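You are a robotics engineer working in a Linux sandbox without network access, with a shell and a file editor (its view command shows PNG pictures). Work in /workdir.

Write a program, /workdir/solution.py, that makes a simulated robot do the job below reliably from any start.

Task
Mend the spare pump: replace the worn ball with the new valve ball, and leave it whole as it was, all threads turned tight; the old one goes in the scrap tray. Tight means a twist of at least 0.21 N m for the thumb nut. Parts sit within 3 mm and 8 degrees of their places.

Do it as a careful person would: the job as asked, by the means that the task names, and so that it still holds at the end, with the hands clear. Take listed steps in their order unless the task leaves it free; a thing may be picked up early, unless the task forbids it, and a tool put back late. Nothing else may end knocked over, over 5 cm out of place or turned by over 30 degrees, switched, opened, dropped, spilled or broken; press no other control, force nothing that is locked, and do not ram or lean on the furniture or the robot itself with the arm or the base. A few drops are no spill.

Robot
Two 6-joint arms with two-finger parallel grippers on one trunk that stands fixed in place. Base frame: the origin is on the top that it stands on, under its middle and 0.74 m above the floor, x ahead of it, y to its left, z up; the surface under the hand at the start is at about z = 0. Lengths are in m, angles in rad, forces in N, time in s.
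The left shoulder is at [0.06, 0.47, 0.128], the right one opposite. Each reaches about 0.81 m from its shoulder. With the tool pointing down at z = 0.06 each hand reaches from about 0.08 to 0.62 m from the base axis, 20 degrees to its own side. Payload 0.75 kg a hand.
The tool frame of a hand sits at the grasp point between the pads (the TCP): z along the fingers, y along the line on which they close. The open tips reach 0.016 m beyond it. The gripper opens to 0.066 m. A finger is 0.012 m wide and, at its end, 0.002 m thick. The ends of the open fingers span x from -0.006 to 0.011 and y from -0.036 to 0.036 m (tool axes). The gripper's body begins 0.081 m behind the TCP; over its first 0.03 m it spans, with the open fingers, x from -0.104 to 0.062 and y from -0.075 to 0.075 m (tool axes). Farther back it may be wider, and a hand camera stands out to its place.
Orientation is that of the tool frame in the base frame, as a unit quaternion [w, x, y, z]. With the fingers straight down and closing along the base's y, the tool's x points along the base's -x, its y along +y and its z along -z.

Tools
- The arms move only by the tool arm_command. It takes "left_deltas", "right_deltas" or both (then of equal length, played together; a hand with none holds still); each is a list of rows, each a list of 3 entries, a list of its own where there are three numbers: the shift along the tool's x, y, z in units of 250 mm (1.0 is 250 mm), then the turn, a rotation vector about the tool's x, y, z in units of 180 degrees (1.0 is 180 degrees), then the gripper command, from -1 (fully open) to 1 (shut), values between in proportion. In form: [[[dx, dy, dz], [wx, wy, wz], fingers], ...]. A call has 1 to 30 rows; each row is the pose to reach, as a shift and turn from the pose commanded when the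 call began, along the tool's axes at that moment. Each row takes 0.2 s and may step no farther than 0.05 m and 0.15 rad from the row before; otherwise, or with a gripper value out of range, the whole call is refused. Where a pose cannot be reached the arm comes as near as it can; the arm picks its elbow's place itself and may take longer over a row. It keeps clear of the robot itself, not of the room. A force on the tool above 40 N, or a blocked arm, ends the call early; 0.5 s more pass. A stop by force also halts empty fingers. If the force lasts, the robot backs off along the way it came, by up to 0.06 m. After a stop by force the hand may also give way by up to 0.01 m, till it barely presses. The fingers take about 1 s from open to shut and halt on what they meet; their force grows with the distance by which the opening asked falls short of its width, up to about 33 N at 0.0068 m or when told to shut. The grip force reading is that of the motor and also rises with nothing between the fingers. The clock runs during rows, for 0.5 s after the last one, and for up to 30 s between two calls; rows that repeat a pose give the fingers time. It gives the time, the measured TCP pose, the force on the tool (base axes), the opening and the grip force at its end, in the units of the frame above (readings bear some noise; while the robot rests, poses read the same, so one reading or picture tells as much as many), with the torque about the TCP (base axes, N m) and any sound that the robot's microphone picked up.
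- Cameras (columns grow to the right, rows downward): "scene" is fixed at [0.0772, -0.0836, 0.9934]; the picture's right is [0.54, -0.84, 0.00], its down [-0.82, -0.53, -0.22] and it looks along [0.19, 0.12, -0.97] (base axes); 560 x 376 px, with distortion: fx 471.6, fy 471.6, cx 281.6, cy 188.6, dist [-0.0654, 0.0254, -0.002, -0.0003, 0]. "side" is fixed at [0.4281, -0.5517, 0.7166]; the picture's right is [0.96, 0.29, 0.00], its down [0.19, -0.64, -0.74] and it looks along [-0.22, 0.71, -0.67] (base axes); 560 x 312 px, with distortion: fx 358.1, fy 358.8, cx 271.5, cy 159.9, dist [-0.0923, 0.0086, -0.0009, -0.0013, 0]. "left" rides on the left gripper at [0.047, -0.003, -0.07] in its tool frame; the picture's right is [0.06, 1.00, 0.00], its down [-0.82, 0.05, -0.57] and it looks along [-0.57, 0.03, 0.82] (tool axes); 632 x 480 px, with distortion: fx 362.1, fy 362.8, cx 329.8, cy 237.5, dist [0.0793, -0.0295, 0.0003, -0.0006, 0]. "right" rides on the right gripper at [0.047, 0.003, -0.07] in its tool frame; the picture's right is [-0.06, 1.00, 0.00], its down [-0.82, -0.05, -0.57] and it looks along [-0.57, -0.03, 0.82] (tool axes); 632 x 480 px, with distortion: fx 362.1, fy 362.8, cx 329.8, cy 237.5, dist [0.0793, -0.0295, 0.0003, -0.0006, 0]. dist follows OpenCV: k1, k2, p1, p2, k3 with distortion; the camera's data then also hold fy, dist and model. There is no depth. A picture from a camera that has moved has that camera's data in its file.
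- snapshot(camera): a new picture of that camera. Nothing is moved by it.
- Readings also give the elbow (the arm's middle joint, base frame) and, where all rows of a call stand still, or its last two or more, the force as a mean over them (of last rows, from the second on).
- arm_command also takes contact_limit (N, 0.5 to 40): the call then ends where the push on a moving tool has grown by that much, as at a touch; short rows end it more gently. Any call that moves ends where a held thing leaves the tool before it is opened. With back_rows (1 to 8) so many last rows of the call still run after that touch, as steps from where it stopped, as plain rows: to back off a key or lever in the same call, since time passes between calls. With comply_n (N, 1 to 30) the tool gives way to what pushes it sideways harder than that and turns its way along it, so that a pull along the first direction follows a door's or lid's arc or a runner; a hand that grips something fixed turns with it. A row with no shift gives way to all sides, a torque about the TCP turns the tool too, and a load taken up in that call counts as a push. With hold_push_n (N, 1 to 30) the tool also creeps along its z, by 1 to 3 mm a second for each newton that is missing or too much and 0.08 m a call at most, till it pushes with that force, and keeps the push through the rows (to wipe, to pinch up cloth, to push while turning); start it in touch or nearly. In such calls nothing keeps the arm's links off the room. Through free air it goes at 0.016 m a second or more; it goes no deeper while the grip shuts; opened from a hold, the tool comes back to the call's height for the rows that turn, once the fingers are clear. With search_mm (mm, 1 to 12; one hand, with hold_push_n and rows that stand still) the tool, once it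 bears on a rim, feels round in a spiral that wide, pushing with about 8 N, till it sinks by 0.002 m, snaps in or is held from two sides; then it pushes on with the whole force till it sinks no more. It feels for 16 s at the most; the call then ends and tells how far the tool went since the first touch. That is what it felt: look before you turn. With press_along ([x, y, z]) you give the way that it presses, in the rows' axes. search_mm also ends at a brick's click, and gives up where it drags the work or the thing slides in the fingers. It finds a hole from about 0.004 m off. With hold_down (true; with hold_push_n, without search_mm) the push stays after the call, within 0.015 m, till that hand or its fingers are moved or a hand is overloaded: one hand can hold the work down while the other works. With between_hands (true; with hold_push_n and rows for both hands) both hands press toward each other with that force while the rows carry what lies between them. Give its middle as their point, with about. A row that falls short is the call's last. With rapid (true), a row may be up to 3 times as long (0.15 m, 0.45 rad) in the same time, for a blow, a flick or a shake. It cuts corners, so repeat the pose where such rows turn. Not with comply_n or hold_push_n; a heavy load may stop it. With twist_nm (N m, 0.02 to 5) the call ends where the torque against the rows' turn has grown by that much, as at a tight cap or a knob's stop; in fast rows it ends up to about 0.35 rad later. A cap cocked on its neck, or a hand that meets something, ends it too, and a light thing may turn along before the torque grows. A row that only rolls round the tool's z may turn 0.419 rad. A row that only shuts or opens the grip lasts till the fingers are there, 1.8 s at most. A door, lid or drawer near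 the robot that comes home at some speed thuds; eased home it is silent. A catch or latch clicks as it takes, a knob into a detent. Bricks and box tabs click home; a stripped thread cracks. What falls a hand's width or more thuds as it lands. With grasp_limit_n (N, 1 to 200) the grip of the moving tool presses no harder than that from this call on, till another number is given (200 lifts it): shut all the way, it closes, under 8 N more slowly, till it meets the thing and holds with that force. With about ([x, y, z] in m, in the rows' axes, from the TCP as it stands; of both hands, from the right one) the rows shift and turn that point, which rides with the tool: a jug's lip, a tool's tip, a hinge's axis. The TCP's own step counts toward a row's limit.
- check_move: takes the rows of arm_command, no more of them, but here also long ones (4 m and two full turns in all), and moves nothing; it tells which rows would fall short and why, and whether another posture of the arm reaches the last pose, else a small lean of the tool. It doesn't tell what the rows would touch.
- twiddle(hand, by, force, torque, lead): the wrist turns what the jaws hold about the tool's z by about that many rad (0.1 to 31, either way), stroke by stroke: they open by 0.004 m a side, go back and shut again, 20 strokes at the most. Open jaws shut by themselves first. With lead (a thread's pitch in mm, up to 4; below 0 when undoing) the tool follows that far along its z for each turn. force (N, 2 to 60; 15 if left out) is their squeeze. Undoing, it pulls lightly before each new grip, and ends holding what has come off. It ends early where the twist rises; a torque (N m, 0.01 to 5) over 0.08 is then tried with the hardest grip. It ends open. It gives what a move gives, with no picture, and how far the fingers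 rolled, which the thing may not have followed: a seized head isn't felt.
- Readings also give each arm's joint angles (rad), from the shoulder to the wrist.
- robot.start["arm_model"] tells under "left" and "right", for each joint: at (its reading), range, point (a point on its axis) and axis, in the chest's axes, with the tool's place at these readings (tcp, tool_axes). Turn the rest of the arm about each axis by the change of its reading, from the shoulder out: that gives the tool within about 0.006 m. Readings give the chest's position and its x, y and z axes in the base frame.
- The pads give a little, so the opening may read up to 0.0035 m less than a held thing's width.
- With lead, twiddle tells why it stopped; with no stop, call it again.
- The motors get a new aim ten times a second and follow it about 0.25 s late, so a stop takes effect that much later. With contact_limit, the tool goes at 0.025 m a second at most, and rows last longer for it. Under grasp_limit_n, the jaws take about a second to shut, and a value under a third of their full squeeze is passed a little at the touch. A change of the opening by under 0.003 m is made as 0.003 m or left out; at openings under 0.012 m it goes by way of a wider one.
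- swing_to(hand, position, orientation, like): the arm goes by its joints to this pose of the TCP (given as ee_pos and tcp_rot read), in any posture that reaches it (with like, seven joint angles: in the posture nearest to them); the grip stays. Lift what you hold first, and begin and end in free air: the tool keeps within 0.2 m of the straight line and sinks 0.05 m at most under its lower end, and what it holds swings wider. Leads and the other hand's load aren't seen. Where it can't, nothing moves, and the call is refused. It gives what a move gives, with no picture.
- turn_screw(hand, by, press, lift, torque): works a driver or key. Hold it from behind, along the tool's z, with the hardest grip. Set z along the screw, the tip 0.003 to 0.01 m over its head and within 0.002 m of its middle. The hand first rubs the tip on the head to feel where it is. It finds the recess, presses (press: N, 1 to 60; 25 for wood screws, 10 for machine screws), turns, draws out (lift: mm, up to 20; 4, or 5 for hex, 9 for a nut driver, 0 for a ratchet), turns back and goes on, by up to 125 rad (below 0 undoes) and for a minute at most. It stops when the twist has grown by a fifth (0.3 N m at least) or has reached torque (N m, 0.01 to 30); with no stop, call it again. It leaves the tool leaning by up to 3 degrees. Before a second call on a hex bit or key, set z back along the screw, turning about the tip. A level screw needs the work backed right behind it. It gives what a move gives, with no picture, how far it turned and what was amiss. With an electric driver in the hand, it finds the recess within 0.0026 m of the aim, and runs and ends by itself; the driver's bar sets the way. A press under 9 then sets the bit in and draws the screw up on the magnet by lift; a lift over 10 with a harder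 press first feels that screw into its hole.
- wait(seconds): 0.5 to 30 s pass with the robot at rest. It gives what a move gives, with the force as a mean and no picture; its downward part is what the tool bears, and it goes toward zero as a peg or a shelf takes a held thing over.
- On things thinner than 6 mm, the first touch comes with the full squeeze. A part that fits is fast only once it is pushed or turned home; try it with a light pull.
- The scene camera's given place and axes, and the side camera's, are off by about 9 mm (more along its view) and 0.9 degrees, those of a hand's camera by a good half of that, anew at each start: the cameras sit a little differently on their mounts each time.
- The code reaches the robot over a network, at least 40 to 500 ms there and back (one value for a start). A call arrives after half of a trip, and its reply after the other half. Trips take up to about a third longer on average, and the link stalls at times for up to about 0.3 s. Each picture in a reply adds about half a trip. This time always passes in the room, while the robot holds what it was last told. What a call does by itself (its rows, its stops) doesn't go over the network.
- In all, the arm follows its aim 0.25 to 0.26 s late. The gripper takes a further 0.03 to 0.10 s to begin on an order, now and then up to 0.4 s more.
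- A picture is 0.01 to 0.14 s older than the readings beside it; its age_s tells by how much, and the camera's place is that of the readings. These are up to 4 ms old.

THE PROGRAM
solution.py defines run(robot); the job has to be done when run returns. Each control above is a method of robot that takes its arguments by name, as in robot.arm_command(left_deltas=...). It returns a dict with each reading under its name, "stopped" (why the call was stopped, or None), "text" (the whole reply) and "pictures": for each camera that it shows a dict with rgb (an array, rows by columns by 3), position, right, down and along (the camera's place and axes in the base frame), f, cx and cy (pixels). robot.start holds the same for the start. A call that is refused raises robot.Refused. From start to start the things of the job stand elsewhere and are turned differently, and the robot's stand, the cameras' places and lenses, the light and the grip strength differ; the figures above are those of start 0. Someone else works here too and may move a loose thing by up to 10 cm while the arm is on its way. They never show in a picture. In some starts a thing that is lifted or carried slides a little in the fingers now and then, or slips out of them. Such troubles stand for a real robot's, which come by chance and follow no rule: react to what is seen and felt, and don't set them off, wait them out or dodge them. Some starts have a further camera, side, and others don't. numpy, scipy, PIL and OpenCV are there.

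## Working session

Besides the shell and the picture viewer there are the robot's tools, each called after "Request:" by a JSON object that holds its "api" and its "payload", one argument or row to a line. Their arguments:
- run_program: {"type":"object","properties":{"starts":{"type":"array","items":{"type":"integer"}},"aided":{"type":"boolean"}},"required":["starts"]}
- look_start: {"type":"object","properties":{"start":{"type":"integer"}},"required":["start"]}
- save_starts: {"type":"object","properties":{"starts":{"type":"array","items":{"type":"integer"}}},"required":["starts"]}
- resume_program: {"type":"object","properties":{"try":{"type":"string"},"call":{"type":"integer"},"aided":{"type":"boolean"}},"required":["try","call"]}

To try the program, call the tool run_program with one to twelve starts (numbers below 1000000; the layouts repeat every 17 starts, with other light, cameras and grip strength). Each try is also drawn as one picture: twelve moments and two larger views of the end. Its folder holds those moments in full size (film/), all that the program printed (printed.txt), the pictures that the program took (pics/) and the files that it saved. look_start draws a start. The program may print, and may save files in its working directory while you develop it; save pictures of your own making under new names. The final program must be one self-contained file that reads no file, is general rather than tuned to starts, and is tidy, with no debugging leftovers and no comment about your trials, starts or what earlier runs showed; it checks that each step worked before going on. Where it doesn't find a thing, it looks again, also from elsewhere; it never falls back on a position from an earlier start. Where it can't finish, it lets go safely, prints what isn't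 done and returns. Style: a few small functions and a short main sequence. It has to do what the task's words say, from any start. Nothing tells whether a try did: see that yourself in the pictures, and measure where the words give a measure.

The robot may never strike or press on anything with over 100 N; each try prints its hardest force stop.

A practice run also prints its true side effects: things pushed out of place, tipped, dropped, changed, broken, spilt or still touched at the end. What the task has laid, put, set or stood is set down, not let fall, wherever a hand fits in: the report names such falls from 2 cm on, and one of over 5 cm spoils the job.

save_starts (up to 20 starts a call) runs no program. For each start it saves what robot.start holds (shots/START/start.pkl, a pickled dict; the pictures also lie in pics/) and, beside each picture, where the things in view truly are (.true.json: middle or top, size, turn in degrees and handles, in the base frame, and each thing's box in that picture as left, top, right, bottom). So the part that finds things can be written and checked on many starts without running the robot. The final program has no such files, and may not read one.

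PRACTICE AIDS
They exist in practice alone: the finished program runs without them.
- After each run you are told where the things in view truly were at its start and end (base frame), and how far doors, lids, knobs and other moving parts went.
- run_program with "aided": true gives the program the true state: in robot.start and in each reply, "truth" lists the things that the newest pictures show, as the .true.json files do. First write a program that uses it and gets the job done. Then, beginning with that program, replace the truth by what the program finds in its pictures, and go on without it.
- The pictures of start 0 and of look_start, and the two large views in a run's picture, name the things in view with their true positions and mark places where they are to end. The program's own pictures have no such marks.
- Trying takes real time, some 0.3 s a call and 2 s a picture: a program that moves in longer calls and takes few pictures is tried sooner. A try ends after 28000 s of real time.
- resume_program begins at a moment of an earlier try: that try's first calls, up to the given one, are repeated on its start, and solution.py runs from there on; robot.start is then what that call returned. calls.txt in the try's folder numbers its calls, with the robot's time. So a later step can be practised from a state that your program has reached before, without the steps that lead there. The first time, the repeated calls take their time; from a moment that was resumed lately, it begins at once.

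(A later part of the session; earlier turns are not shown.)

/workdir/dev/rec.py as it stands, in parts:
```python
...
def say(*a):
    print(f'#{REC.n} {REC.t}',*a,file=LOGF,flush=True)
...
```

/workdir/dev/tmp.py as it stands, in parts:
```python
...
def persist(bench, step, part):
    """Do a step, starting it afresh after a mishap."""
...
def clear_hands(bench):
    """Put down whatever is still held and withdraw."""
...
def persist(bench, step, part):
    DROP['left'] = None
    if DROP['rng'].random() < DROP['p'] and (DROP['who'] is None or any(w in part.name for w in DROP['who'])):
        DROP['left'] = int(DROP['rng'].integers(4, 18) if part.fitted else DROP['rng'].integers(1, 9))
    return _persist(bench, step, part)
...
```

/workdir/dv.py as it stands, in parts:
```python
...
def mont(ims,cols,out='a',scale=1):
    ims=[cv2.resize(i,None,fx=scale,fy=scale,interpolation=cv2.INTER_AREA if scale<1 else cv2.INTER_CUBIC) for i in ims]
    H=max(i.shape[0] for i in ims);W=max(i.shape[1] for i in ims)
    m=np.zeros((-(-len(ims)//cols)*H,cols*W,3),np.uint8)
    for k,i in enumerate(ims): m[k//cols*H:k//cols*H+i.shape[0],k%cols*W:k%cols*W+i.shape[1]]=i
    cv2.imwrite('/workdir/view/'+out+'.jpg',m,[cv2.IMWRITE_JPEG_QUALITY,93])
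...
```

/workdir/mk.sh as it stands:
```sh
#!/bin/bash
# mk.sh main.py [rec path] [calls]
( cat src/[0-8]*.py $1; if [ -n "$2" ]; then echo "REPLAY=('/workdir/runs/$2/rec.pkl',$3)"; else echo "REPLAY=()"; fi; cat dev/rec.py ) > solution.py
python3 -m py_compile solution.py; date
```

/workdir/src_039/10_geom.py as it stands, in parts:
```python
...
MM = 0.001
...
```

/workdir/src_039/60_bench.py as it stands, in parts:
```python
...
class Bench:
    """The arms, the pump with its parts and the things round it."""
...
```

Request:
{"api": "run_program", "payload": {
  "starts": [118,119,120,121,122,123,124,125,126,127,128,133],
  "aided": true
}}

```text
start 118: the program ran to its end; ended at 633 s after 362 calls; force stops 0; side effects: none; picture: runs/040_start118/film.png
truly, at the start (base frame, m): valve ball middle [0.267, -0.15, 0.011], turned -164.0 degrees; manifold middle [0.185, -0.04, 0.122], turned -90.0 degrees; thumb nut middle [0.185, 0.07, 0.11], turned -90.0 degrees; thumb nut middle [0.185, -0.15, 0.11], turned -90.0 degrees; pump scrap top [0.214, 0.192, 0.004], turned -21.0 degrees; leaflet middle [0.487, -0.096, 0.133], turned -94.0 degrees; sealed lacquer tin middle [0.555, 0.49, 0.039], turned -45.0 degrees; ball rest middle [0.265, -0.29, 0.006], turned -90.0 degrees; sealed spares carton middle [0.545, 0.325, 0.015], turned -84.0 degrees; sealed spares carton middle [0.545, -0.405, 0.015], turned -94.0 degrees; scrap tray middle [0.214, 0.192, 0.015], turned -21.0 degrees
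truly, at the end (base frame, m): valve ball middle [0.185, 0.005, 0.108], turned -90.0 degrees; ball cage middle [0.185, 0.005, 0.111], turned -90.0 degrees; valve seat middle [0.184, -0.086, 0.092], turned -89.0 degrees; valve ball middle [0.184, -0.086, 0.108], turned 130.0 degrees; ball cage middle [0.465, -0.497, 0.015], turned -111.0 degrees; manifold middle [0.326, -0.47, 0.034], turned -136.0 degrees; thumb nut middle [0.065, 0.205, 0.012], turned -119.0 degrees; thumb nut middle [0.03, -0.21, 0.012], turned -66.0 degrees; worn ball middle [0.213, 0.195, 0.015], turned 52.0 degrees; pump scrap top [0.214, 0.192, 0.004], turned -21.0 degrees; ball rest middle [0.265, -0.29, 0.006], turned -90.0 degrees; scrap tray middle [0.214, 0.192, 0.015], turned -21.0 degrees; sealed spares carton middle [0.545, -0.405, 0.015], turned -94.0 degrees; sealed lacquer tin middle [0.555, 0.49, 0.039], turned -45.0 degrees; sealed spares carton middle [0.545, 0.325, 0.015], turned -84.0 degrees; painted swatch middle [0.565, -0.56, 0.009], turned -120.0 degrees
Mishap: the new ball slipped out of the fingers.
Mishap: the cage slipped out of the fingers.
Mishap: the right arm was stopped: out of reach.
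Mishap: the right arm was stopped: out of reach.
Mishap: the right arm was stopped: out of reach.
Mishap: the right arm was stopped: out of reach.
Mishap: the right arm was stopped: out of reach.
Mishap: the right arm was stopped: out of reach.
Mishap: the cage is not where it was put.
Stopped: a step failed again and again. Not done: cage in the new ball; put on the other cage; put on the manifold; screw on the left nut; screw on the right nut; screw on the left nut.
wall 1041 cpu 66 13:52:10

start 119: the program ran to its end; ended at 1140 s after 704 calls; force stops 0; side effects: none; picture: runs/040_start119/film.png
truly, at the start (base frame, m): valve ball middle [0.373, 0.061, 0.011], turned 163.0 degrees; manifold middle [0.285, 0.01, 0.122], turned -90.0 degrees; thumb nut middle [0.285, 0.12, 0.11], turned -90.0 degrees; thumb nut middle [0.285, -0.1, 0.11], turned -90.0 degrees; pump scrap top [0.26, 0.187, 0.004], turned -161.0 degrees; scrap tray middle [0.26, 0.187, 0.015], turned -161.0 degrees; ball rest middle [0.365, -0.24, 0.006], turned -90.0 degrees; leaflet middle [0.586, 0.027, 0.133], turned -83.0 degrees
truly, at the end (base frame, m): valve ball middle [0.285, -0.035, 0.108], turned 138.0 degrees; manifold middle [0.285, 0.011, 0.122], turned -90.0 degrees; thumb nut middle [0.285, 0.12, 0.11], turned -139.0 degrees; thumb nut middle [0.285, -0.1, 0.11], turned -125.0 degrees; worn ball middle [0.259, 0.182, 0.015], turned -102.0 degrees; pump scrap top [0.261, 0.185, 0.004], turned -161.0 degrees; ball rest middle [0.365, -0.24, 0.006], turned -90.0 degrees; scrap tray middle [0.261, 0.185, 0.015], turned -161.0 degrees; sealed spares carton middle [0.645, -0.355, 0.015], turned -94.0 degrees; sealed spares carton middle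 [0.645, 0.375, 0.015], turned -84.0 degrees
Mishap: the cage slipped out of the fingers.
Mishap: the new ball slipped out of the fingers.
Mishap: the cage slipped out of the fingers.
Mishap: the manifold slipped out of the fingers.
The pump is mended.
wall 1760 cpu 131 14:03:30

start 120: the program ran to its end; ended at 248 s after 145 calls; force stops 0; side effects: none; picture: runs/040_start120/film.png
truly, at the start (base frame, m): valve ball middle [0.384, -0.111, 0.011], turned 86.0 degrees; manifold middle [0.285, -0.04, 0.122], turned -90.0 degrees; thumb nut middle [0.285, 0.07, 0.11], turned -90.0 degrees; thumb nut middle [0.285, -0.15, 0.11], turned -90.0 degrees; pump scrap top [0.372, 0.185, 0.004], turned -109.0 degrees; scrap tray middle [0.372, 0.185, 0.015], turned -109.0 degrees; ball rest middle [0.365, -0.29, 0.006], turned -90.0 degrees; leaflet middle [0.595, -0.002, 0.133], turned -83.0 degrees
truly, at the end (base frame, m): valve ball middle [0.384, -0.111, 0.011], turned 86.0 degrees; manifold middle [0.285, -0.04, 0.122], turned -90.0 degrees; thumb nut middle [0.218, 0.203, 0.012], turned -49.0 degrees; thumb nut middle [0.027, -0.046, 0.012], turned -94.0 degrees; pump scrap top [0.372, 0.185, 0.004], turned -109.0 degrees; ball rest middle [0.365, -0.29, 0.006], turned -90.0 degrees; scrap tray middle [0.372, 0.185, 0.015], turned -109.0 degrees; sealed spares carton middle [0.645, -0.405, 0.015], turned -94.0 degrees; sealed lacquer tin middle [0.655, 0.49, 0.039], turned -45.0 degrees
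Mishap: the right nut slipped out of the fingers.
Mishap: there is no room for a hand round the right nut.
Mishap: there is no room for a hand round the right nut.
Mishap: there is no room for a hand round the right nut.
Mishap: there is no room for a hand round the right nut.
Mishap: there is no room for a hand round the right nut.
Mishap: there is no room for a hand round the right nut.
Mishap: there is no room for a hand round the right nut.
Stopped: a step failed again and again. Not done: take off the right nut; take off the manifold; single out the worn ball; take off the cage; scrap the worn ball; put on the new ball; cage in the new ball; put on the other cage; put on the manifold; screw on the left nut; screw on the right nut; screw on the left nut.
wall 471 cpu 25 13:42:01

start 121: the program ran to its end; ended at 1417 s after 896 calls; force stops 0; side effects: none; picture: runs/040_start121/film.png
truly, at the start (base frame, m): valve ball middle [0.379, 0.056, 0.011], turned -167.0 degrees; manifold middle [0.285, -0.04, 0.122], turned -90.0 degrees; thumb nut middle [0.285, 0.07, 0.11], turned -90.0 degrees; thumb nut middle [0.285, -0.15, 0.11], turned -90.0 degrees; pump scrap top [0.321, 0.213, 0.004], turned 69.0 degrees; scrap tray middle [0.321, 0.213, 0.015], turned 69.0 degrees; ball rest middle [0.365, -0.29, 0.006], turned -90.0 degrees; leaflet middle [0.55, -0.064, 0.133], turned -97.0 degrees
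truly, at the end (base frame, m): valve ball middle [0.286, -0.085, 0.108], turned -83.0 degrees; manifold middle [0.284, -0.041, 0.122], turned -90.0 degrees; thumb nut middle [0.285, 0.07, 0.11], turned 8.0 degrees; thumb nut middle [0.285, -0.15, 0.11], turned -160.0 degrees; worn ball middle [0.323, 0.219, 0.015], turned 129.0 degrees; pump scrap top [0.323, 0.215, 0.004], turned 70.0 degrees; ball rest middle [0.365, -0.29, 0.006], turned -90.0 degrees; scrap tray middle [0.323, 0.215, 0.015], turned 70.0 degrees; sealed spares carton middle [0.645, -0.405, 0.015], turned -94.0 degrees; sealed lacquer tin middle [0.655, 0.49, 0.039], turned -45.0 degrees
Mishap: the left nut slipped out of the fingers.
Mishap: the left nut slipped out of the fingers.
Mishap: the left nut slipped out of the fingers.
Mishap: the manifold slipped out of the fingers.
Mishap: the cage slipped out of the fingers.
Mishap: the worn ball slipped out of the fingers.
Mishap: the cage slipped out of the fingers.
Mishap: the manifold slipped out of the fingers.
The pump is mended.
wall 2197 cpu 183 14:10:03

start 122: the program ran to its end; ended at 1004 s after 727 calls; force stops 0; side effects: none; picture: runs/040_start122/film.png
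truly, at the start (base frame, m): valve ball middle [0.195, -0.158, 0.011], turned -2.0 degrees; manifold middle [0.285, -0.04, 0.122], turned -90.0 degrees; thumb nut middle [0.285, 0.07, 0.11], turned -90.0 degrees; thumb nut middle [0.285, -0.15, 0.11], turned -90.0 degrees; pump scrap top [0.32, 0.238, 0.004], turned -71.0 degrees; scrap tray middle [0.32, 0.238, 0.015], turned -71.0 degrees; ball rest middle [0.365, -0.29, 0.006], turned -90.0 degrees; leaflet middle [0.603, -0.008, 0.133], turned -86.0 degrees
truly, at the end (base frame, m): valve ball middle [0.284, -0.085, 0.108], turned -109.0 degrees; manifold middle [0.284, -0.04, 0.122], turned -90.0 degrees; thumb nut middle [0.285, 0.07, 0.11], turned -140.0 degrees; thumb nut middle [0.285, -0.15, 0.11], turned -114.0 degrees; worn ball middle [0.314, 0.235, 0.015], turned 144.0 degrees; pump scrap top [0.321, 0.238, 0.004], turned -71.0 degrees; ball rest middle [0.365, -0.29, 0.006], turned -90.0 degrees; scrap tray middle [0.321, 0.238, 0.015], turned -71.0 degrees; sealed spares carton middle [0.645, -0.405, 0.015], turned -94.0 degrees; sealed lacquer tin middle [0.655, 0.49, 0.039], turned -45.0 degrees
Mishap: the manifold slipped out of the fingers.
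Mishap: the cage slipped out of the fingers.
Mishap: the cage is not where it was put.
Mishap: the new ball slipped out of the fingers.
The pump is mended.
wall 1649 cpu 115 14:00:55

start 123: the program ran to its end; ended at 1076 s after 680 calls; force stops 0; side effects: none; picture: runs/040_start123/film.png
truly, at the start (base frame, m): valve ball middle [0.393, 0.041, 0.011], turned 95.0 degrees; manifold middle [0.235, 0.01, 0.122], turned -90.0 degrees; thumb nut middle [0.235, 0.12, 0.11], turned -90.0 degrees; thumb nut middle [0.235, -0.1, 0.11], turned -90.0 degrees; pump scrap top [0.293, 0.223, 0.004], turned -62.0 degrees; scrap tray middle [0.293, 0.223, 0.015], turned -62.0 degrees; ball rest middle [0.315, -0.24, 0.006], turned -90.0 degrees; leaflet middle [0.536, 0.063, 0.133], turned -90.0 degrees
truly, at the end (base frame, m): valve ball middle [0.235, -0.034, 0.108], turned 168.0 degrees; manifold middle [0.235, 0.011, 0.122], turned -90.0 degrees; thumb nut middle [0.235, 0.12, 0.11], turned -140.0 degrees; thumb nut middle [0.235, -0.1, 0.11], turned -106.0 degrees; worn ball middle [0.294, 0.226, 0.015], turned 14.0 degrees; pump scrap top [0.293, 0.223, 0.004], turned -62.0 degrees; ball rest middle [0.315, -0.24, 0.006], turned -90.0 degrees; scrap tray middle [0.293, 0.223, 0.015], turned -62.0 degrees; sealed spares carton middle [0.595, 0.375, 0.015], turned -84.0 degrees; sealed spares carton middle [0.595, -0.355, 0.015], turned -94.0 degrees; sealed lacquer tin middle [0.605, 0.54, 0.039], turned -45.0 degrees; painted swatch middle [0.615, -0.51, 0.009], turned -120.0 degrees
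Mishap: the cage slipped out of the fingers.
Mishap: the new ball slipped out of the fingers.
Mishap: the cage slipped out of the fingers.
The pump is mended.
wall 1666 cpu 95 14:01:14

start 124: the program ran to its end; ended at 1029 s after 685 calls; force stops 0; side effects: none; picture: runs/040_start124/film.png
truly, at the start (base frame, m): valve ball middle [0.137, -0.198, 0.011], turned -30.0 degrees; manifold middle [0.185, 0.06, 0.122], turned -90.0 degrees; thumb nut middle [0.185, 0.17, 0.11], turned -90.0 degrees; thumb nut middle [0.185, -0.05, 0.11], turned -90.0 degrees; pump scrap top [0.313, 0.113, 0.004], turned 19.0 degrees; scrap tray middle [0.313, 0.113, 0.015], turned 19.0 degrees; leaflet middle [0.517, 0.079, 0.133], turned -94.0 degrees; painted swatch middle [0.565, -0.46, 0.009], turned -120.0 degrees; ball rest middle [0.265, -0.19, 0.006], turned -90.0 degrees; sealed spares carton middle [0.545, -0.305, 0.015], turned -94.0 degrees; sealed lacquer tin middle [0.555, -0.69, 0.039], turned -113.0 degrees; sealed spares carton middle [0.545, 0.425, 0.015], turned -84.0 degrees
truly, at the end (base frame, m): valve ball middle [0.185, 0.015, 0.108], turned -40.0 degrees; manifold middle [0.186, 0.06, 0.122], turned -90.0 degrees; thumb nut middle [0.185, 0.17, 0.11], turned 125.0 degrees; thumb nut middle [0.185, -0.05, 0.11], turned 41.0 degrees; worn ball middle [0.316, 0.114, 0.015], turned -103.0 degrees; pump scrap top [0.314, 0.112, 0.004], turned 19.0 degrees; ball rest middle [0.265, -0.19, 0.006], turned -90.0 degrees; sealed spares carton middle [0.545, 0.425, 0.015], turned -84.0 degrees; sealed spares carton middle [0.545, -0.305, 0.015], turned -94.0 degrees; painted swatch middle [0.565, -0.46, 0.009], turned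 -120.0 degrees; sealed lacquer tin middle [0.555, 0.59, 0.039], turned -45.0 degrees; scrap tray middle [0.314, 0.112, 0.015], turned 19.0 degrees; sealed lacquer tin middle [0.555, -0.69, 0.039], turned -113.0 degrees
Mishap: the manifold slipped out of the fingers.
Mishap: the cage slipped out of the fingers.
Mishap: the cage slipped out of the fingers.
The pump is mended.
wall 1624 cpu 105 14:01:09

start 125: the program ran to its end; ended at 1048 s after 545 calls; force stops 0; side effects: none; picture: runs/040_start125/film.png
truly, at the start (base frame, m): valve ball middle [0.38, -0.078, 0.011], turned -170.0 degrees; manifold middle [0.235, 0.01, 0.122], turned -90.0 degrees; thumb nut middle [0.235, 0.12, 0.11], turned -90.0 degrees; thumb nut middle [0.235, -0.1, 0.11], turned -90.0 degrees; pump scrap top [0.324, 0.236, 0.004], turned 66.0 degrees; scrap tray middle [0.324, 0.236, 0.015], turned 66.0 degrees; ball rest middle [0.315, -0.24, 0.006], turned -90.0 degrees; leaflet middle [0.53, 0.008, 0.133], turned -94.0 degrees
truly, at the end (base frame, m): valve seat middle [0.235, 0.055, 0.092], turned -90.0 degrees; valve ball middle [0.235, 0.055, 0.108], turned -90.0 degrees; ball cage middle [0.235, 0.055, 0.111], turned -90.0 degrees; valve seat middle [0.236, -0.035, 0.092], turned -91.0 degrees; valve ball middle [0.236, -0.035, 0.108], turned 178.0 degrees; ball cage middle [-0.086, -0.144, 0.017], turned -1.0 degrees; manifold middle [0.11, 0.168, 0.034], turned -92.0 degrees; thumb nut middle [0.192, 0.232, 0.012], turned 145.0 degrees; thumb nut middle [0.223, -0.212, 0.012], turned 112.0 degrees; worn ball middle [0.335, 0.326, 0.015], turned -51.0 degrees; pump scrap top [0.335, 0.314, 0.004], turned 40.0 degrees; scrap tray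 middle [0.335, 0.314, 0.015], turned 40.0 degrees; ball rest middle [0.315, -0.24, 0.006], turned -90.0 degrees; sealed spares carton middle [0.595, 0.375, 0.015], turned -84.0 degrees; sealed lacquer tin middle [0.605, 0.54, 0.039], turned -45.0 degrees; sealed spares carton middle [0.595, -0.355, 0.015], turned -94.0 degrees
Mishap: the manifold slipped out of the fingers.
Mishap: the cage slipped out of the fingers.
Mishap: the worn ball slipped out of the fingers.
Mishap: the cage slipped out of the fingers.
Stopped: the cage is nowhere to be seen. Not done: cage in the new ball; put on the other cage; put on the manifold; screw on the left nut; screw on the right nut; screw on the left nut.
wall 1552 cpu 166 14:01:01

start 126: the program ran to its end; ended at 585 s after 257 calls; force stops 0; side effects: pump manifold is still touched; picture: runs/040_start126/film.png
truly, at the start (base frame, m): valve ball middle [0.472, -0.304, 0.011], turned -47.0 degrees; manifold middle [0.285, -0.04, 0.122], turned -90.0 degrees; thumb nut middle [0.285, 0.07, 0.11], turned -90.0 degrees; thumb nut middle [0.285, -0.15, 0.11], turned -90.0 degrees; pump scrap top [0.282, 0.188, 0.004], turned -118.0 degrees; scrap tray middle [0.282, 0.188, 0.015], turned -118.0 degrees; ball rest middle [0.365, -0.29, 0.006], turned -90.0 degrees; leaflet middle [0.575, -0.008, 0.133], turned -96.0 degrees
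truly, at the end (base frame, m): valve seat middle [0.285, 0.005, 0.092], turned -90.0 degrees; valve ball middle [0.285, 0.005, 0.108], turned -90.0 degrees; ball cage middle [0.285, 0.005, 0.111], turned -90.0 degrees; valve seat middle [0.285, -0.085, 0.092], turned -90.0 degrees; valve ball middle [0.472, -0.304, 0.011], turned -47.0 degrees; ball cage middle [0.285, -0.085, 0.111], turned -90.0 degrees; manifold middle [0.088, -0.043, 0.034], turned -95.0 degrees; thumb nut middle [0.141, 0.122, 0.012], turned -137.0 degrees; thumb nut middle [0.256, -0.285, 0.012], turned -169.0 degrees; worn ball middle [0.285, -0.085, 0.108], turned -90.0 degrees; pump scrap top [0.282, 0.188, 0.004], turned -118.0 degrees; ball rest middle [0.365, -0.29, 0.006], turned -90.0 degrees; scrap tray middle [0.282, 0.188, 0.015], turned -118.0 degrees; sealed lacquer tin middle [0.655, 0.49, 0.039], turned -45.0 degrees; sealed spares carton middle [0.645, -0.405, 0.015], turned -94.0 degrees; sealed spares carton middle [0.645, 0.325, 0.015], turned -84.0 degrees
Mishap: the manifold slipped out of the fingers.
Stopped: the manifold is nowhere to be seen. Not done: take off the manifold; single out the worn ball; take off the cage; scrap the worn ball; put on the new ball; cage in the new ball; put on the other cage; put on the manifold; screw on the left nut; screw on the right nut; screw on the left nut.
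wall 1122 cpu 175 13:52:08

start 127: the program ran to its end; ended at 1370 s after 756 calls; force stops 0; side effects: none; picture: runs/040_start127/film.png
truly, at the start (base frame, m): valve ball middle [0.36, 0.009, 0.011], turned -64.0 degrees; manifold middle [0.235, 0.01, 0.122], turned -90.0 degrees; thumb nut middle [0.235, 0.12, 0.11], turned -90.0 degrees; thumb nut middle [0.235, -0.1, 0.11], turned -90.0 degrees; pump scrap top [0.271, 0.222, 0.004], turned 19.0 degrees; scrap tray middle [0.271, 0.222, 0.015], turned 19.0 degrees; leaflet middle [0.541, -0.01, 0.133], turned -79.0 degrees; ball rest middle [0.315, -0.24, 0.006], turned -90.0 degrees
truly, at the end (base frame, m): valve ball middle [0.234, -0.035, 0.108], turned -140.0 degrees; manifold middle [0.234, 0.011, 0.122], turned -90.0 degrees; thumb nut middle [0.235, 0.12, 0.11], turned -147.0 degrees; thumb nut middle [0.235, -0.1, 0.11], turned -105.0 degrees; worn ball middle [0.267, 0.215, 0.015], turned -57.0 degrees; pump scrap top [0.272, 0.222, 0.004], turned 19.0 degrees; ball rest middle [0.315, -0.24, 0.006], turned -90.0 degrees; scrap tray middle [0.272, 0.222, 0.015], turned 19.0 degrees; sealed spares carton middle [0.595, -0.355, 0.015], turned -94.0 degrees; sealed spares carton middle [0.595, 0.375, 0.015], turned -84.0 degrees; sealed lacquer tin middle [0.605, 0.54, 0.039], turned -45.0 degrees; painted swatch middle [0.615, -0.51, 0.009], turned -120.0 degrees
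Mishap: the manifold slipped out of the fingers.
Mishap: the cage slipped out of the fingers.
Mishap: the new ball slipped out of the fingers.
Mishap: the cage slipped out of the fingers.
Mishap: the manifold slipped out of the fingers.
The pump is mended.
wall 2036 cpu 133 14:08:59

start 128: the program ran to its end; ended at 1432 s after 874 calls; force stops 0; side effects: pump ball worn was dropped, not set down; picture: runs/040_start128/film.png
truly, at the start (base frame, m): valve ball middle [0.326, -0.143, 0.011], turned -38.0 degrees; manifold middle [0.185, 0.06, 0.122], turned -90.0 degrees; thumb nut middle [0.185, 0.17, 0.11], turned -90.0 degrees; thumb nut middle [0.185, -0.05, 0.11], turned -90.0 degrees; pump scrap top [0.325, 0.073, 0.004], turned -65.0 degrees; ball rest middle [0.265, -0.19, 0.006], turned -90.0 degrees; scrap tray middle [0.325, 0.073, 0.015], turned -65.0 degrees; leaflet middle [0.515, 0.089, 0.133], turned -89.0 degrees; sealed spares carton middle [0.545, -0.305, 0.015], turned -94.0 degrees
truly, at the end (base frame, m): manifold middle [0.185, 0.06, 0.122], turned -90.0 degrees; thumb nut middle [0.185, 0.17, 0.11], turned -110.0 degrees; thumb nut middle [0.185, -0.05, 0.11], turned -110.0 degrees; worn ball middle [0.35, 0.091, 0.015], turned -27.0 degrees; pump scrap top [0.325, 0.073, 0.004], turned -65.0 degrees; ball rest middle [0.265, -0.19, 0.006], turned -90.0 degrees; sealed spares carton middle [0.545, 0.425, 0.015], turned -84.0 degrees; sealed spares carton middle [0.545, -0.305, 0.015], turned -94.0 degrees; painted swatch middle [0.565, -0.46, 0.009], turned -120.0 degrees; sealed lacquer tin middle [0.555, 0.59, 0.039], turned -45.0 degrees; scrap tray middle [0.325, 0.073, 0.015], turned -65.0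 degrees; sealed lacquer tin middle [0.555, -0.69, 0.039], turned -113.0 degrees
Mishap: the worn ball slipped out of the fingers.
Mishap: the cage slipped out of the fingers.
Mishap: the left arm was stopped: out of reach.
Mishap: there is no room for a hand round the cage.
Mishap: the manifold slipped out of the fingers.
The pump is mended.
wall 2210 cpu 264 14:11:01

start 133: the program ran to its end; ended at 1177 s after 565 calls; force stops 0; side effects: none; picture: runs/040_start133/film.png
truly, at the start (base frame, m): valve ball middle [0.298, -0.095, 0.011], turned 169.0 degrees; manifold middle [0.185, -0.04, 0.122], turned -90.0 degrees; thumb nut middle [0.185, 0.07, 0.11], turned -90.0 degrees; thumb nut middle [0.185, -0.15, 0.11], turned -90.0 degrees; pump scrap top [0.166, 0.222, 0.004], turned 177.0 degrees; leaflet middle [0.495, -0.078, 0.133], turned -93.0 degrees; scrap tray middle [0.166, 0.222, 0.015], turned 177.0 degrees; ball rest middle [0.265, -0.29, 0.006], turned -90.0 degrees
truly, at the end (base frame, m): valve seat middle [0.185, 0.005, 0.092], turned -90.0 degrees; valve ball middle [0.185, 0.005, 0.108], turned -90.0 degrees; ball cage middle [0.184, 0.005, 0.111], turned -92.0 degrees; valve seat middle [0.186, -0.086, 0.092], turned -91.0 degrees; valve ball middle [0.186, -0.086, 0.108], turned -178.0 degrees; manifold middle [0.335, -0.452, 0.034], turned -151.0 degrees; thumb nut middle [0.329, 0.182, 0.012], turned -62.0 degrees; thumb nut middle [0.054, -0.208, 0.012], turned -69.0 degrees; worn ball middle [0.17, 0.22, 0.015], turned 60.0 degrees; pump scrap top [0.166, 0.222, 0.004], turned 178.0 degrees; ball rest middle [0.265, -0.29, 0.006], turned -90.0 degrees; scrap tray middle [0.166, 0.222, 0.015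], turned 178.0 degrees; sealed lacquer tin middle [0.555, 0.49, 0.039], turned -45.0 degrees; sealed spares carton middle [0.545, -0.405, 0.015], turned -94.0 degrees; sealed spares carton middle [0.545, 0.325, 0.015], turned -84.0 degrees; painted swatch middle [0.565, -0.56, 0.009], turned -120.0 degrees
Mishap: the manifold slipped out of the fingers.
Mishap: the worn ball slipped out of the fingers.
Mishap: the new ball slipped out of the fingers.
Mishap: the cage slipped out of the fingers.
Mishap: no hand reaches the place for the cage.
Stopped: the cage is nowhere to be seen. Not done: cage in the new ball; put on the other cage; put on the manifold; screw on the left nut; screw on the right nut; screw on the left nut.
wall 1725 cpu 217 14:03:50
```

```bash
cd /workdir; python3 - <<'E'
import cv2,glob,numpy as np
from dv import mont
ims=[]
for s in (118,120,125,126,133):
    f=sorted(glob.glob(f'runs/040_start{s}/pics/*_scene.png'))[-1]
    im=cv2.resize(cv2.imread(f),(560,400)); cv2.putText(im,str(s),(4,18),0,.6,(0,255,255),2); ims.append(im)
f=sorted(glob.glob('runs/040_start120/pics/*_right.png'))[-1]; ims.append(cv2.resize(cv2.imread(f),(560,400)))
mont(ims,3)
E
./sm.sh runs/040_start118 runs/040_start120 runs/040_start126 | cut -c1-140
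```

```text
== 040_start118 low F 17 tight stuck misses 0
   #201 DROP detour -0.021223098365796448
   #264 heard: thud
   #264 DROP new ball [0.252 -0.135 0.149]
   #265 MISHAP the new ball slipped out of the fingers
   #270 found new ball [80.1 -109.3 6.2] tilt [-0. -0.] yaw 0.3 true [78. -108. 11.] 51
   #306 DROP detour -0.011073950382644766
   #318 DROP detour -0.020127679910440417
   #319 heard: thud
   #319 DROP cage [0.099 -0.173 0.204]
== 040_start120 low #135/3:0.64 F 15 tight stuck misses 3
   #128 hold 0.1,-0.0,11.7 -0.6,-1.9,0.0 
   #129 MISHAP the right nut slipped out of the fingers
   #141 found right nut [-247.4 -13.7 10.1] tilt [-48.6 19.7] yaw 156.7 true [-258. -6. 12.] 69
   #144 MISHAP there is no room for a hand round the right nut
   #145 MISHAP there is no room for a hand round the right nut
   #145 MISHAP there is no room for a hand round the right nut
   #145 MISHAP there is no room for a hand round the right nut
   #145 MISHAP there is no room for a hand round the right nut
   #145 MISHAP there is no room for a hand round the right nut
== 040_start126 low #178/7:0.56 #180/7:0.64 #182/7:0.6 #189/7:0.48 #192/7:0.57 #201/7:0.58 F 19 tight stuck misses 34
   #167 DROP manifold [0.209 -0.126 0.187]
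   #168 MISHAP the manifold slipped out of the fingers
   #255 DROP detour 0.009201696536992987
```

View /workdir/view/a.jpg

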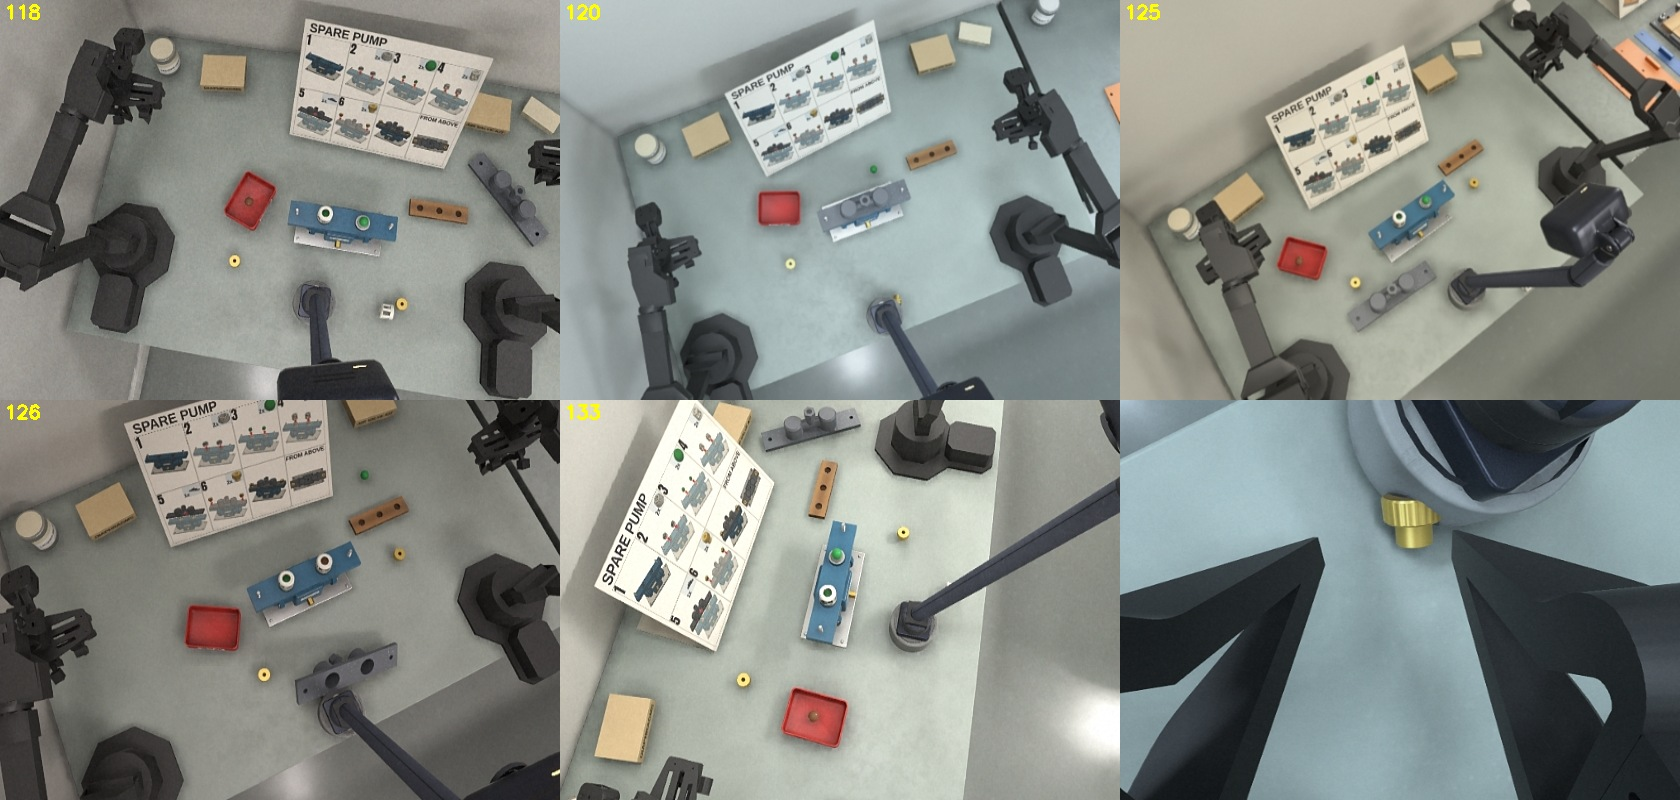

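```bash
cd /workdir && cat > t64.py <<'E'
import glob,re,sys,numpy as np
for run in sys.argv[1:]:
  for f in sorted(glob.glob(f'runs/{run}_*/log.txt')):
    L=[l for l in open(f).read().split('\n') if len(l.split())>3]; ev=None; part=''
    for l in L:
        w=l.split()
        if w[2]=='plan': part=[x for x in('nut','cage','ball','manifold') if x in l][0]
        if w[2]=='grip': ev=[f'{f[5:17]} {w[0]} {part} from {w[4]}']; big=False; inj=False
        if ev is None: continue
        if w[2]=='DROP' and w[3]!='detour': inj=True
        if w[2]=='hold':
            d=np.array(w[3].split(','),float); a=np.linalg.norm(np.array(w[4].split(','),float)); ev.append(f'{np.hypot(*d[:2]):.0f}/{d[2]:.0f}/{a:.0f}°'); big|=d[2]>3
        if w[2]=='plan' and ev[-1]!='carry': ev.append('carry')
        if w[2]=='open' or 'slipped' in l:
            s='slipped' in l
            if (s and not inj) or big: print(*ev,'LOST' if s and not inj else 'inj' if inj else 'ok')
            ev=None
E
python3 t64.py 026 028 029 030 031 035 037 039 040
```

```text
026_start204 #337 manifold from z66.1 0/0/0° carry 1/6/1° 0/0/0° 0/-0/0° ok
026_start206 #56 nut from z132.3 0/0/1° carry 2/6/5° ok
026_start206 #121 nut from z131.2 1/-0/1° carry 2/4/5° ok
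026_start208 #340 manifold from z65.1 0/-0/0° carry 1/-0/0° 0/0/0° 0/-0/0° 2/-0/2° 3/-1/4° 2/-1/2° 0/-0/0° 0/-0/0° carry 3/5/3° 0/-0/0° 0/0/0° ok
026_start211 #158 manifold from z155.6 1/1/0° carry 0/4/0° ok
028_start111 #127 nut from z131.7 1/1/1° carry LOST
029_start17/ #58 nut from z130.0 1/0/1° carry LOST
029_start214 #122 nut from z130.5 1/-2/1° carry LOST
029_start214 #150 nut from z22.5 1/-0/0° carry LOST
029_start214 #170 nut from z22.4 2/0/1° carry LOST
029_start214 #207 nut from z19.8 0/-0/1° carry LOST
029_start214 #251 manifold from z153.1 0/-0/0° carry 0/4/1° ok
029_start214 #394 cage from z30.3 0/0/0° carry 0/5/1° 0/0/0° 0/-0/0° ok
029_start215 #154 manifold from z151.3 0/1/0° carry 1/5/1° ok
029_start215 #291 cage from z27.9 0/0/0° carry 0/4/0° 0/0/0° 0/0/0° ok
029_start217 #57 nut from z131.9 0/-0/1° carry 1/4/4° ok
029_start217 #152 manifold from z153.1 0/1/0° carry 0/4/0° ok
029_start217 #397 nut from z24.0 0/0/0° carry LOST
029_start217 #476 nut from z24.1 0/0/0° carry LOST
030_start17/ #124 nut from z130.9 1/4/2° carry 0/0/0° LOST
030_start222 #156 manifold from z152.9 LOST
031_start229 #62 nut from z131.7 1/-1/2° carry LOST
031_start232 #60 nut from z130.8 1/-0/1° carry LOST
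031_start233 #127 nut from z131.5 1/-0/2° carry 4/11/6° ok
031_start237 #129 nut from z131.3 1/0/1° carry LOST
031_start237 #408 manifold from z64.4 0/0/0° carry 0/4/0° 0/0/0° 0/-0/0° 1/-0/1° 3/-1/4° 4/-2/5° ok
031_start238 #127 nut from z132.1 1/0/2° carry 1/10/2° ok
031_start238 #337 manifold from z63.9 1/0/0° carry LOST
031_start238 #494 nut from z24.9 0/0/1° carry LOST
031_start238 #548 nut from z20.8 1/-0/0° carry LOST
031_start239 #62 nut from z130.4 0/0/0° carry LOST
031_start239 #179 manifold from z152.8 carry LOST
035_start104 #85 nut from z13.5 1/-0/0° carry LOST
035_start109 #88 nut from z27.1 2/0/0° carry LOST
035_start109 #198 nut from z132.4 1/1/0° carry 1/4/5° ok
035_start113 #328 nut from z20.8 0/0/1° carry LOST
037_start106 #88 nut from z25.1 2/0/0° carry LOST
037_start106 #363 nut from z25.3 1/0/1° carry LOST
037_start117 #216 nut from z20.1 1/0/0° carry LOST
039_start254 #59 nut from z130.2 0/-0/1° carry LOST
039_start257 #358 manifold from z65.0 0/0/0° carry LOST
039_start261 #59 nut from z131.6 0/-0/1° carry 1/6/3° ok
039_start264 #331 manifold from z65.0 1/0/0° carry 1/5/2° 0/-0/0° 0/-0/0° ok
040_start118 #155 manifold from z154.3 0/1/0° carry 0/4/1° ok
040_start120 #123 nut from z131.1 0/12/2° carry LOST
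040_start121 #60 nut from z129.9 0/0/1° carry LOST
040_start121 #88 nut from z112.0 1/1/1° carry LOST
040_start121 #112 nut from z24.6 1/0/1° carry LOST
```

```bash
cd /workdir && cat > dev/e7.py <<'E'


def run(robot):
    bench = Bench(robot)
    persist(bench, find, bench.new_ball)
    k = 0
    for nut in bench.nuts:
        try:
            persist(bench, take_off, nut)
            while k < 20:
                nut.waist = (10, 17)[k % 2] * MM
                k += 1
                say('WAIST', nut.waist)
                with contextlib.redirect_stdout(None):
                    persist(bench, take_off, nut)
        except Trouble as t: print(t)
    clear_hands(bench)
E
cat dev/m1.py dev/e7.py > dev/tmp.py; ./mk.sh dev/tmp.py
```

```text
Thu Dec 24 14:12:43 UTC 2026
```

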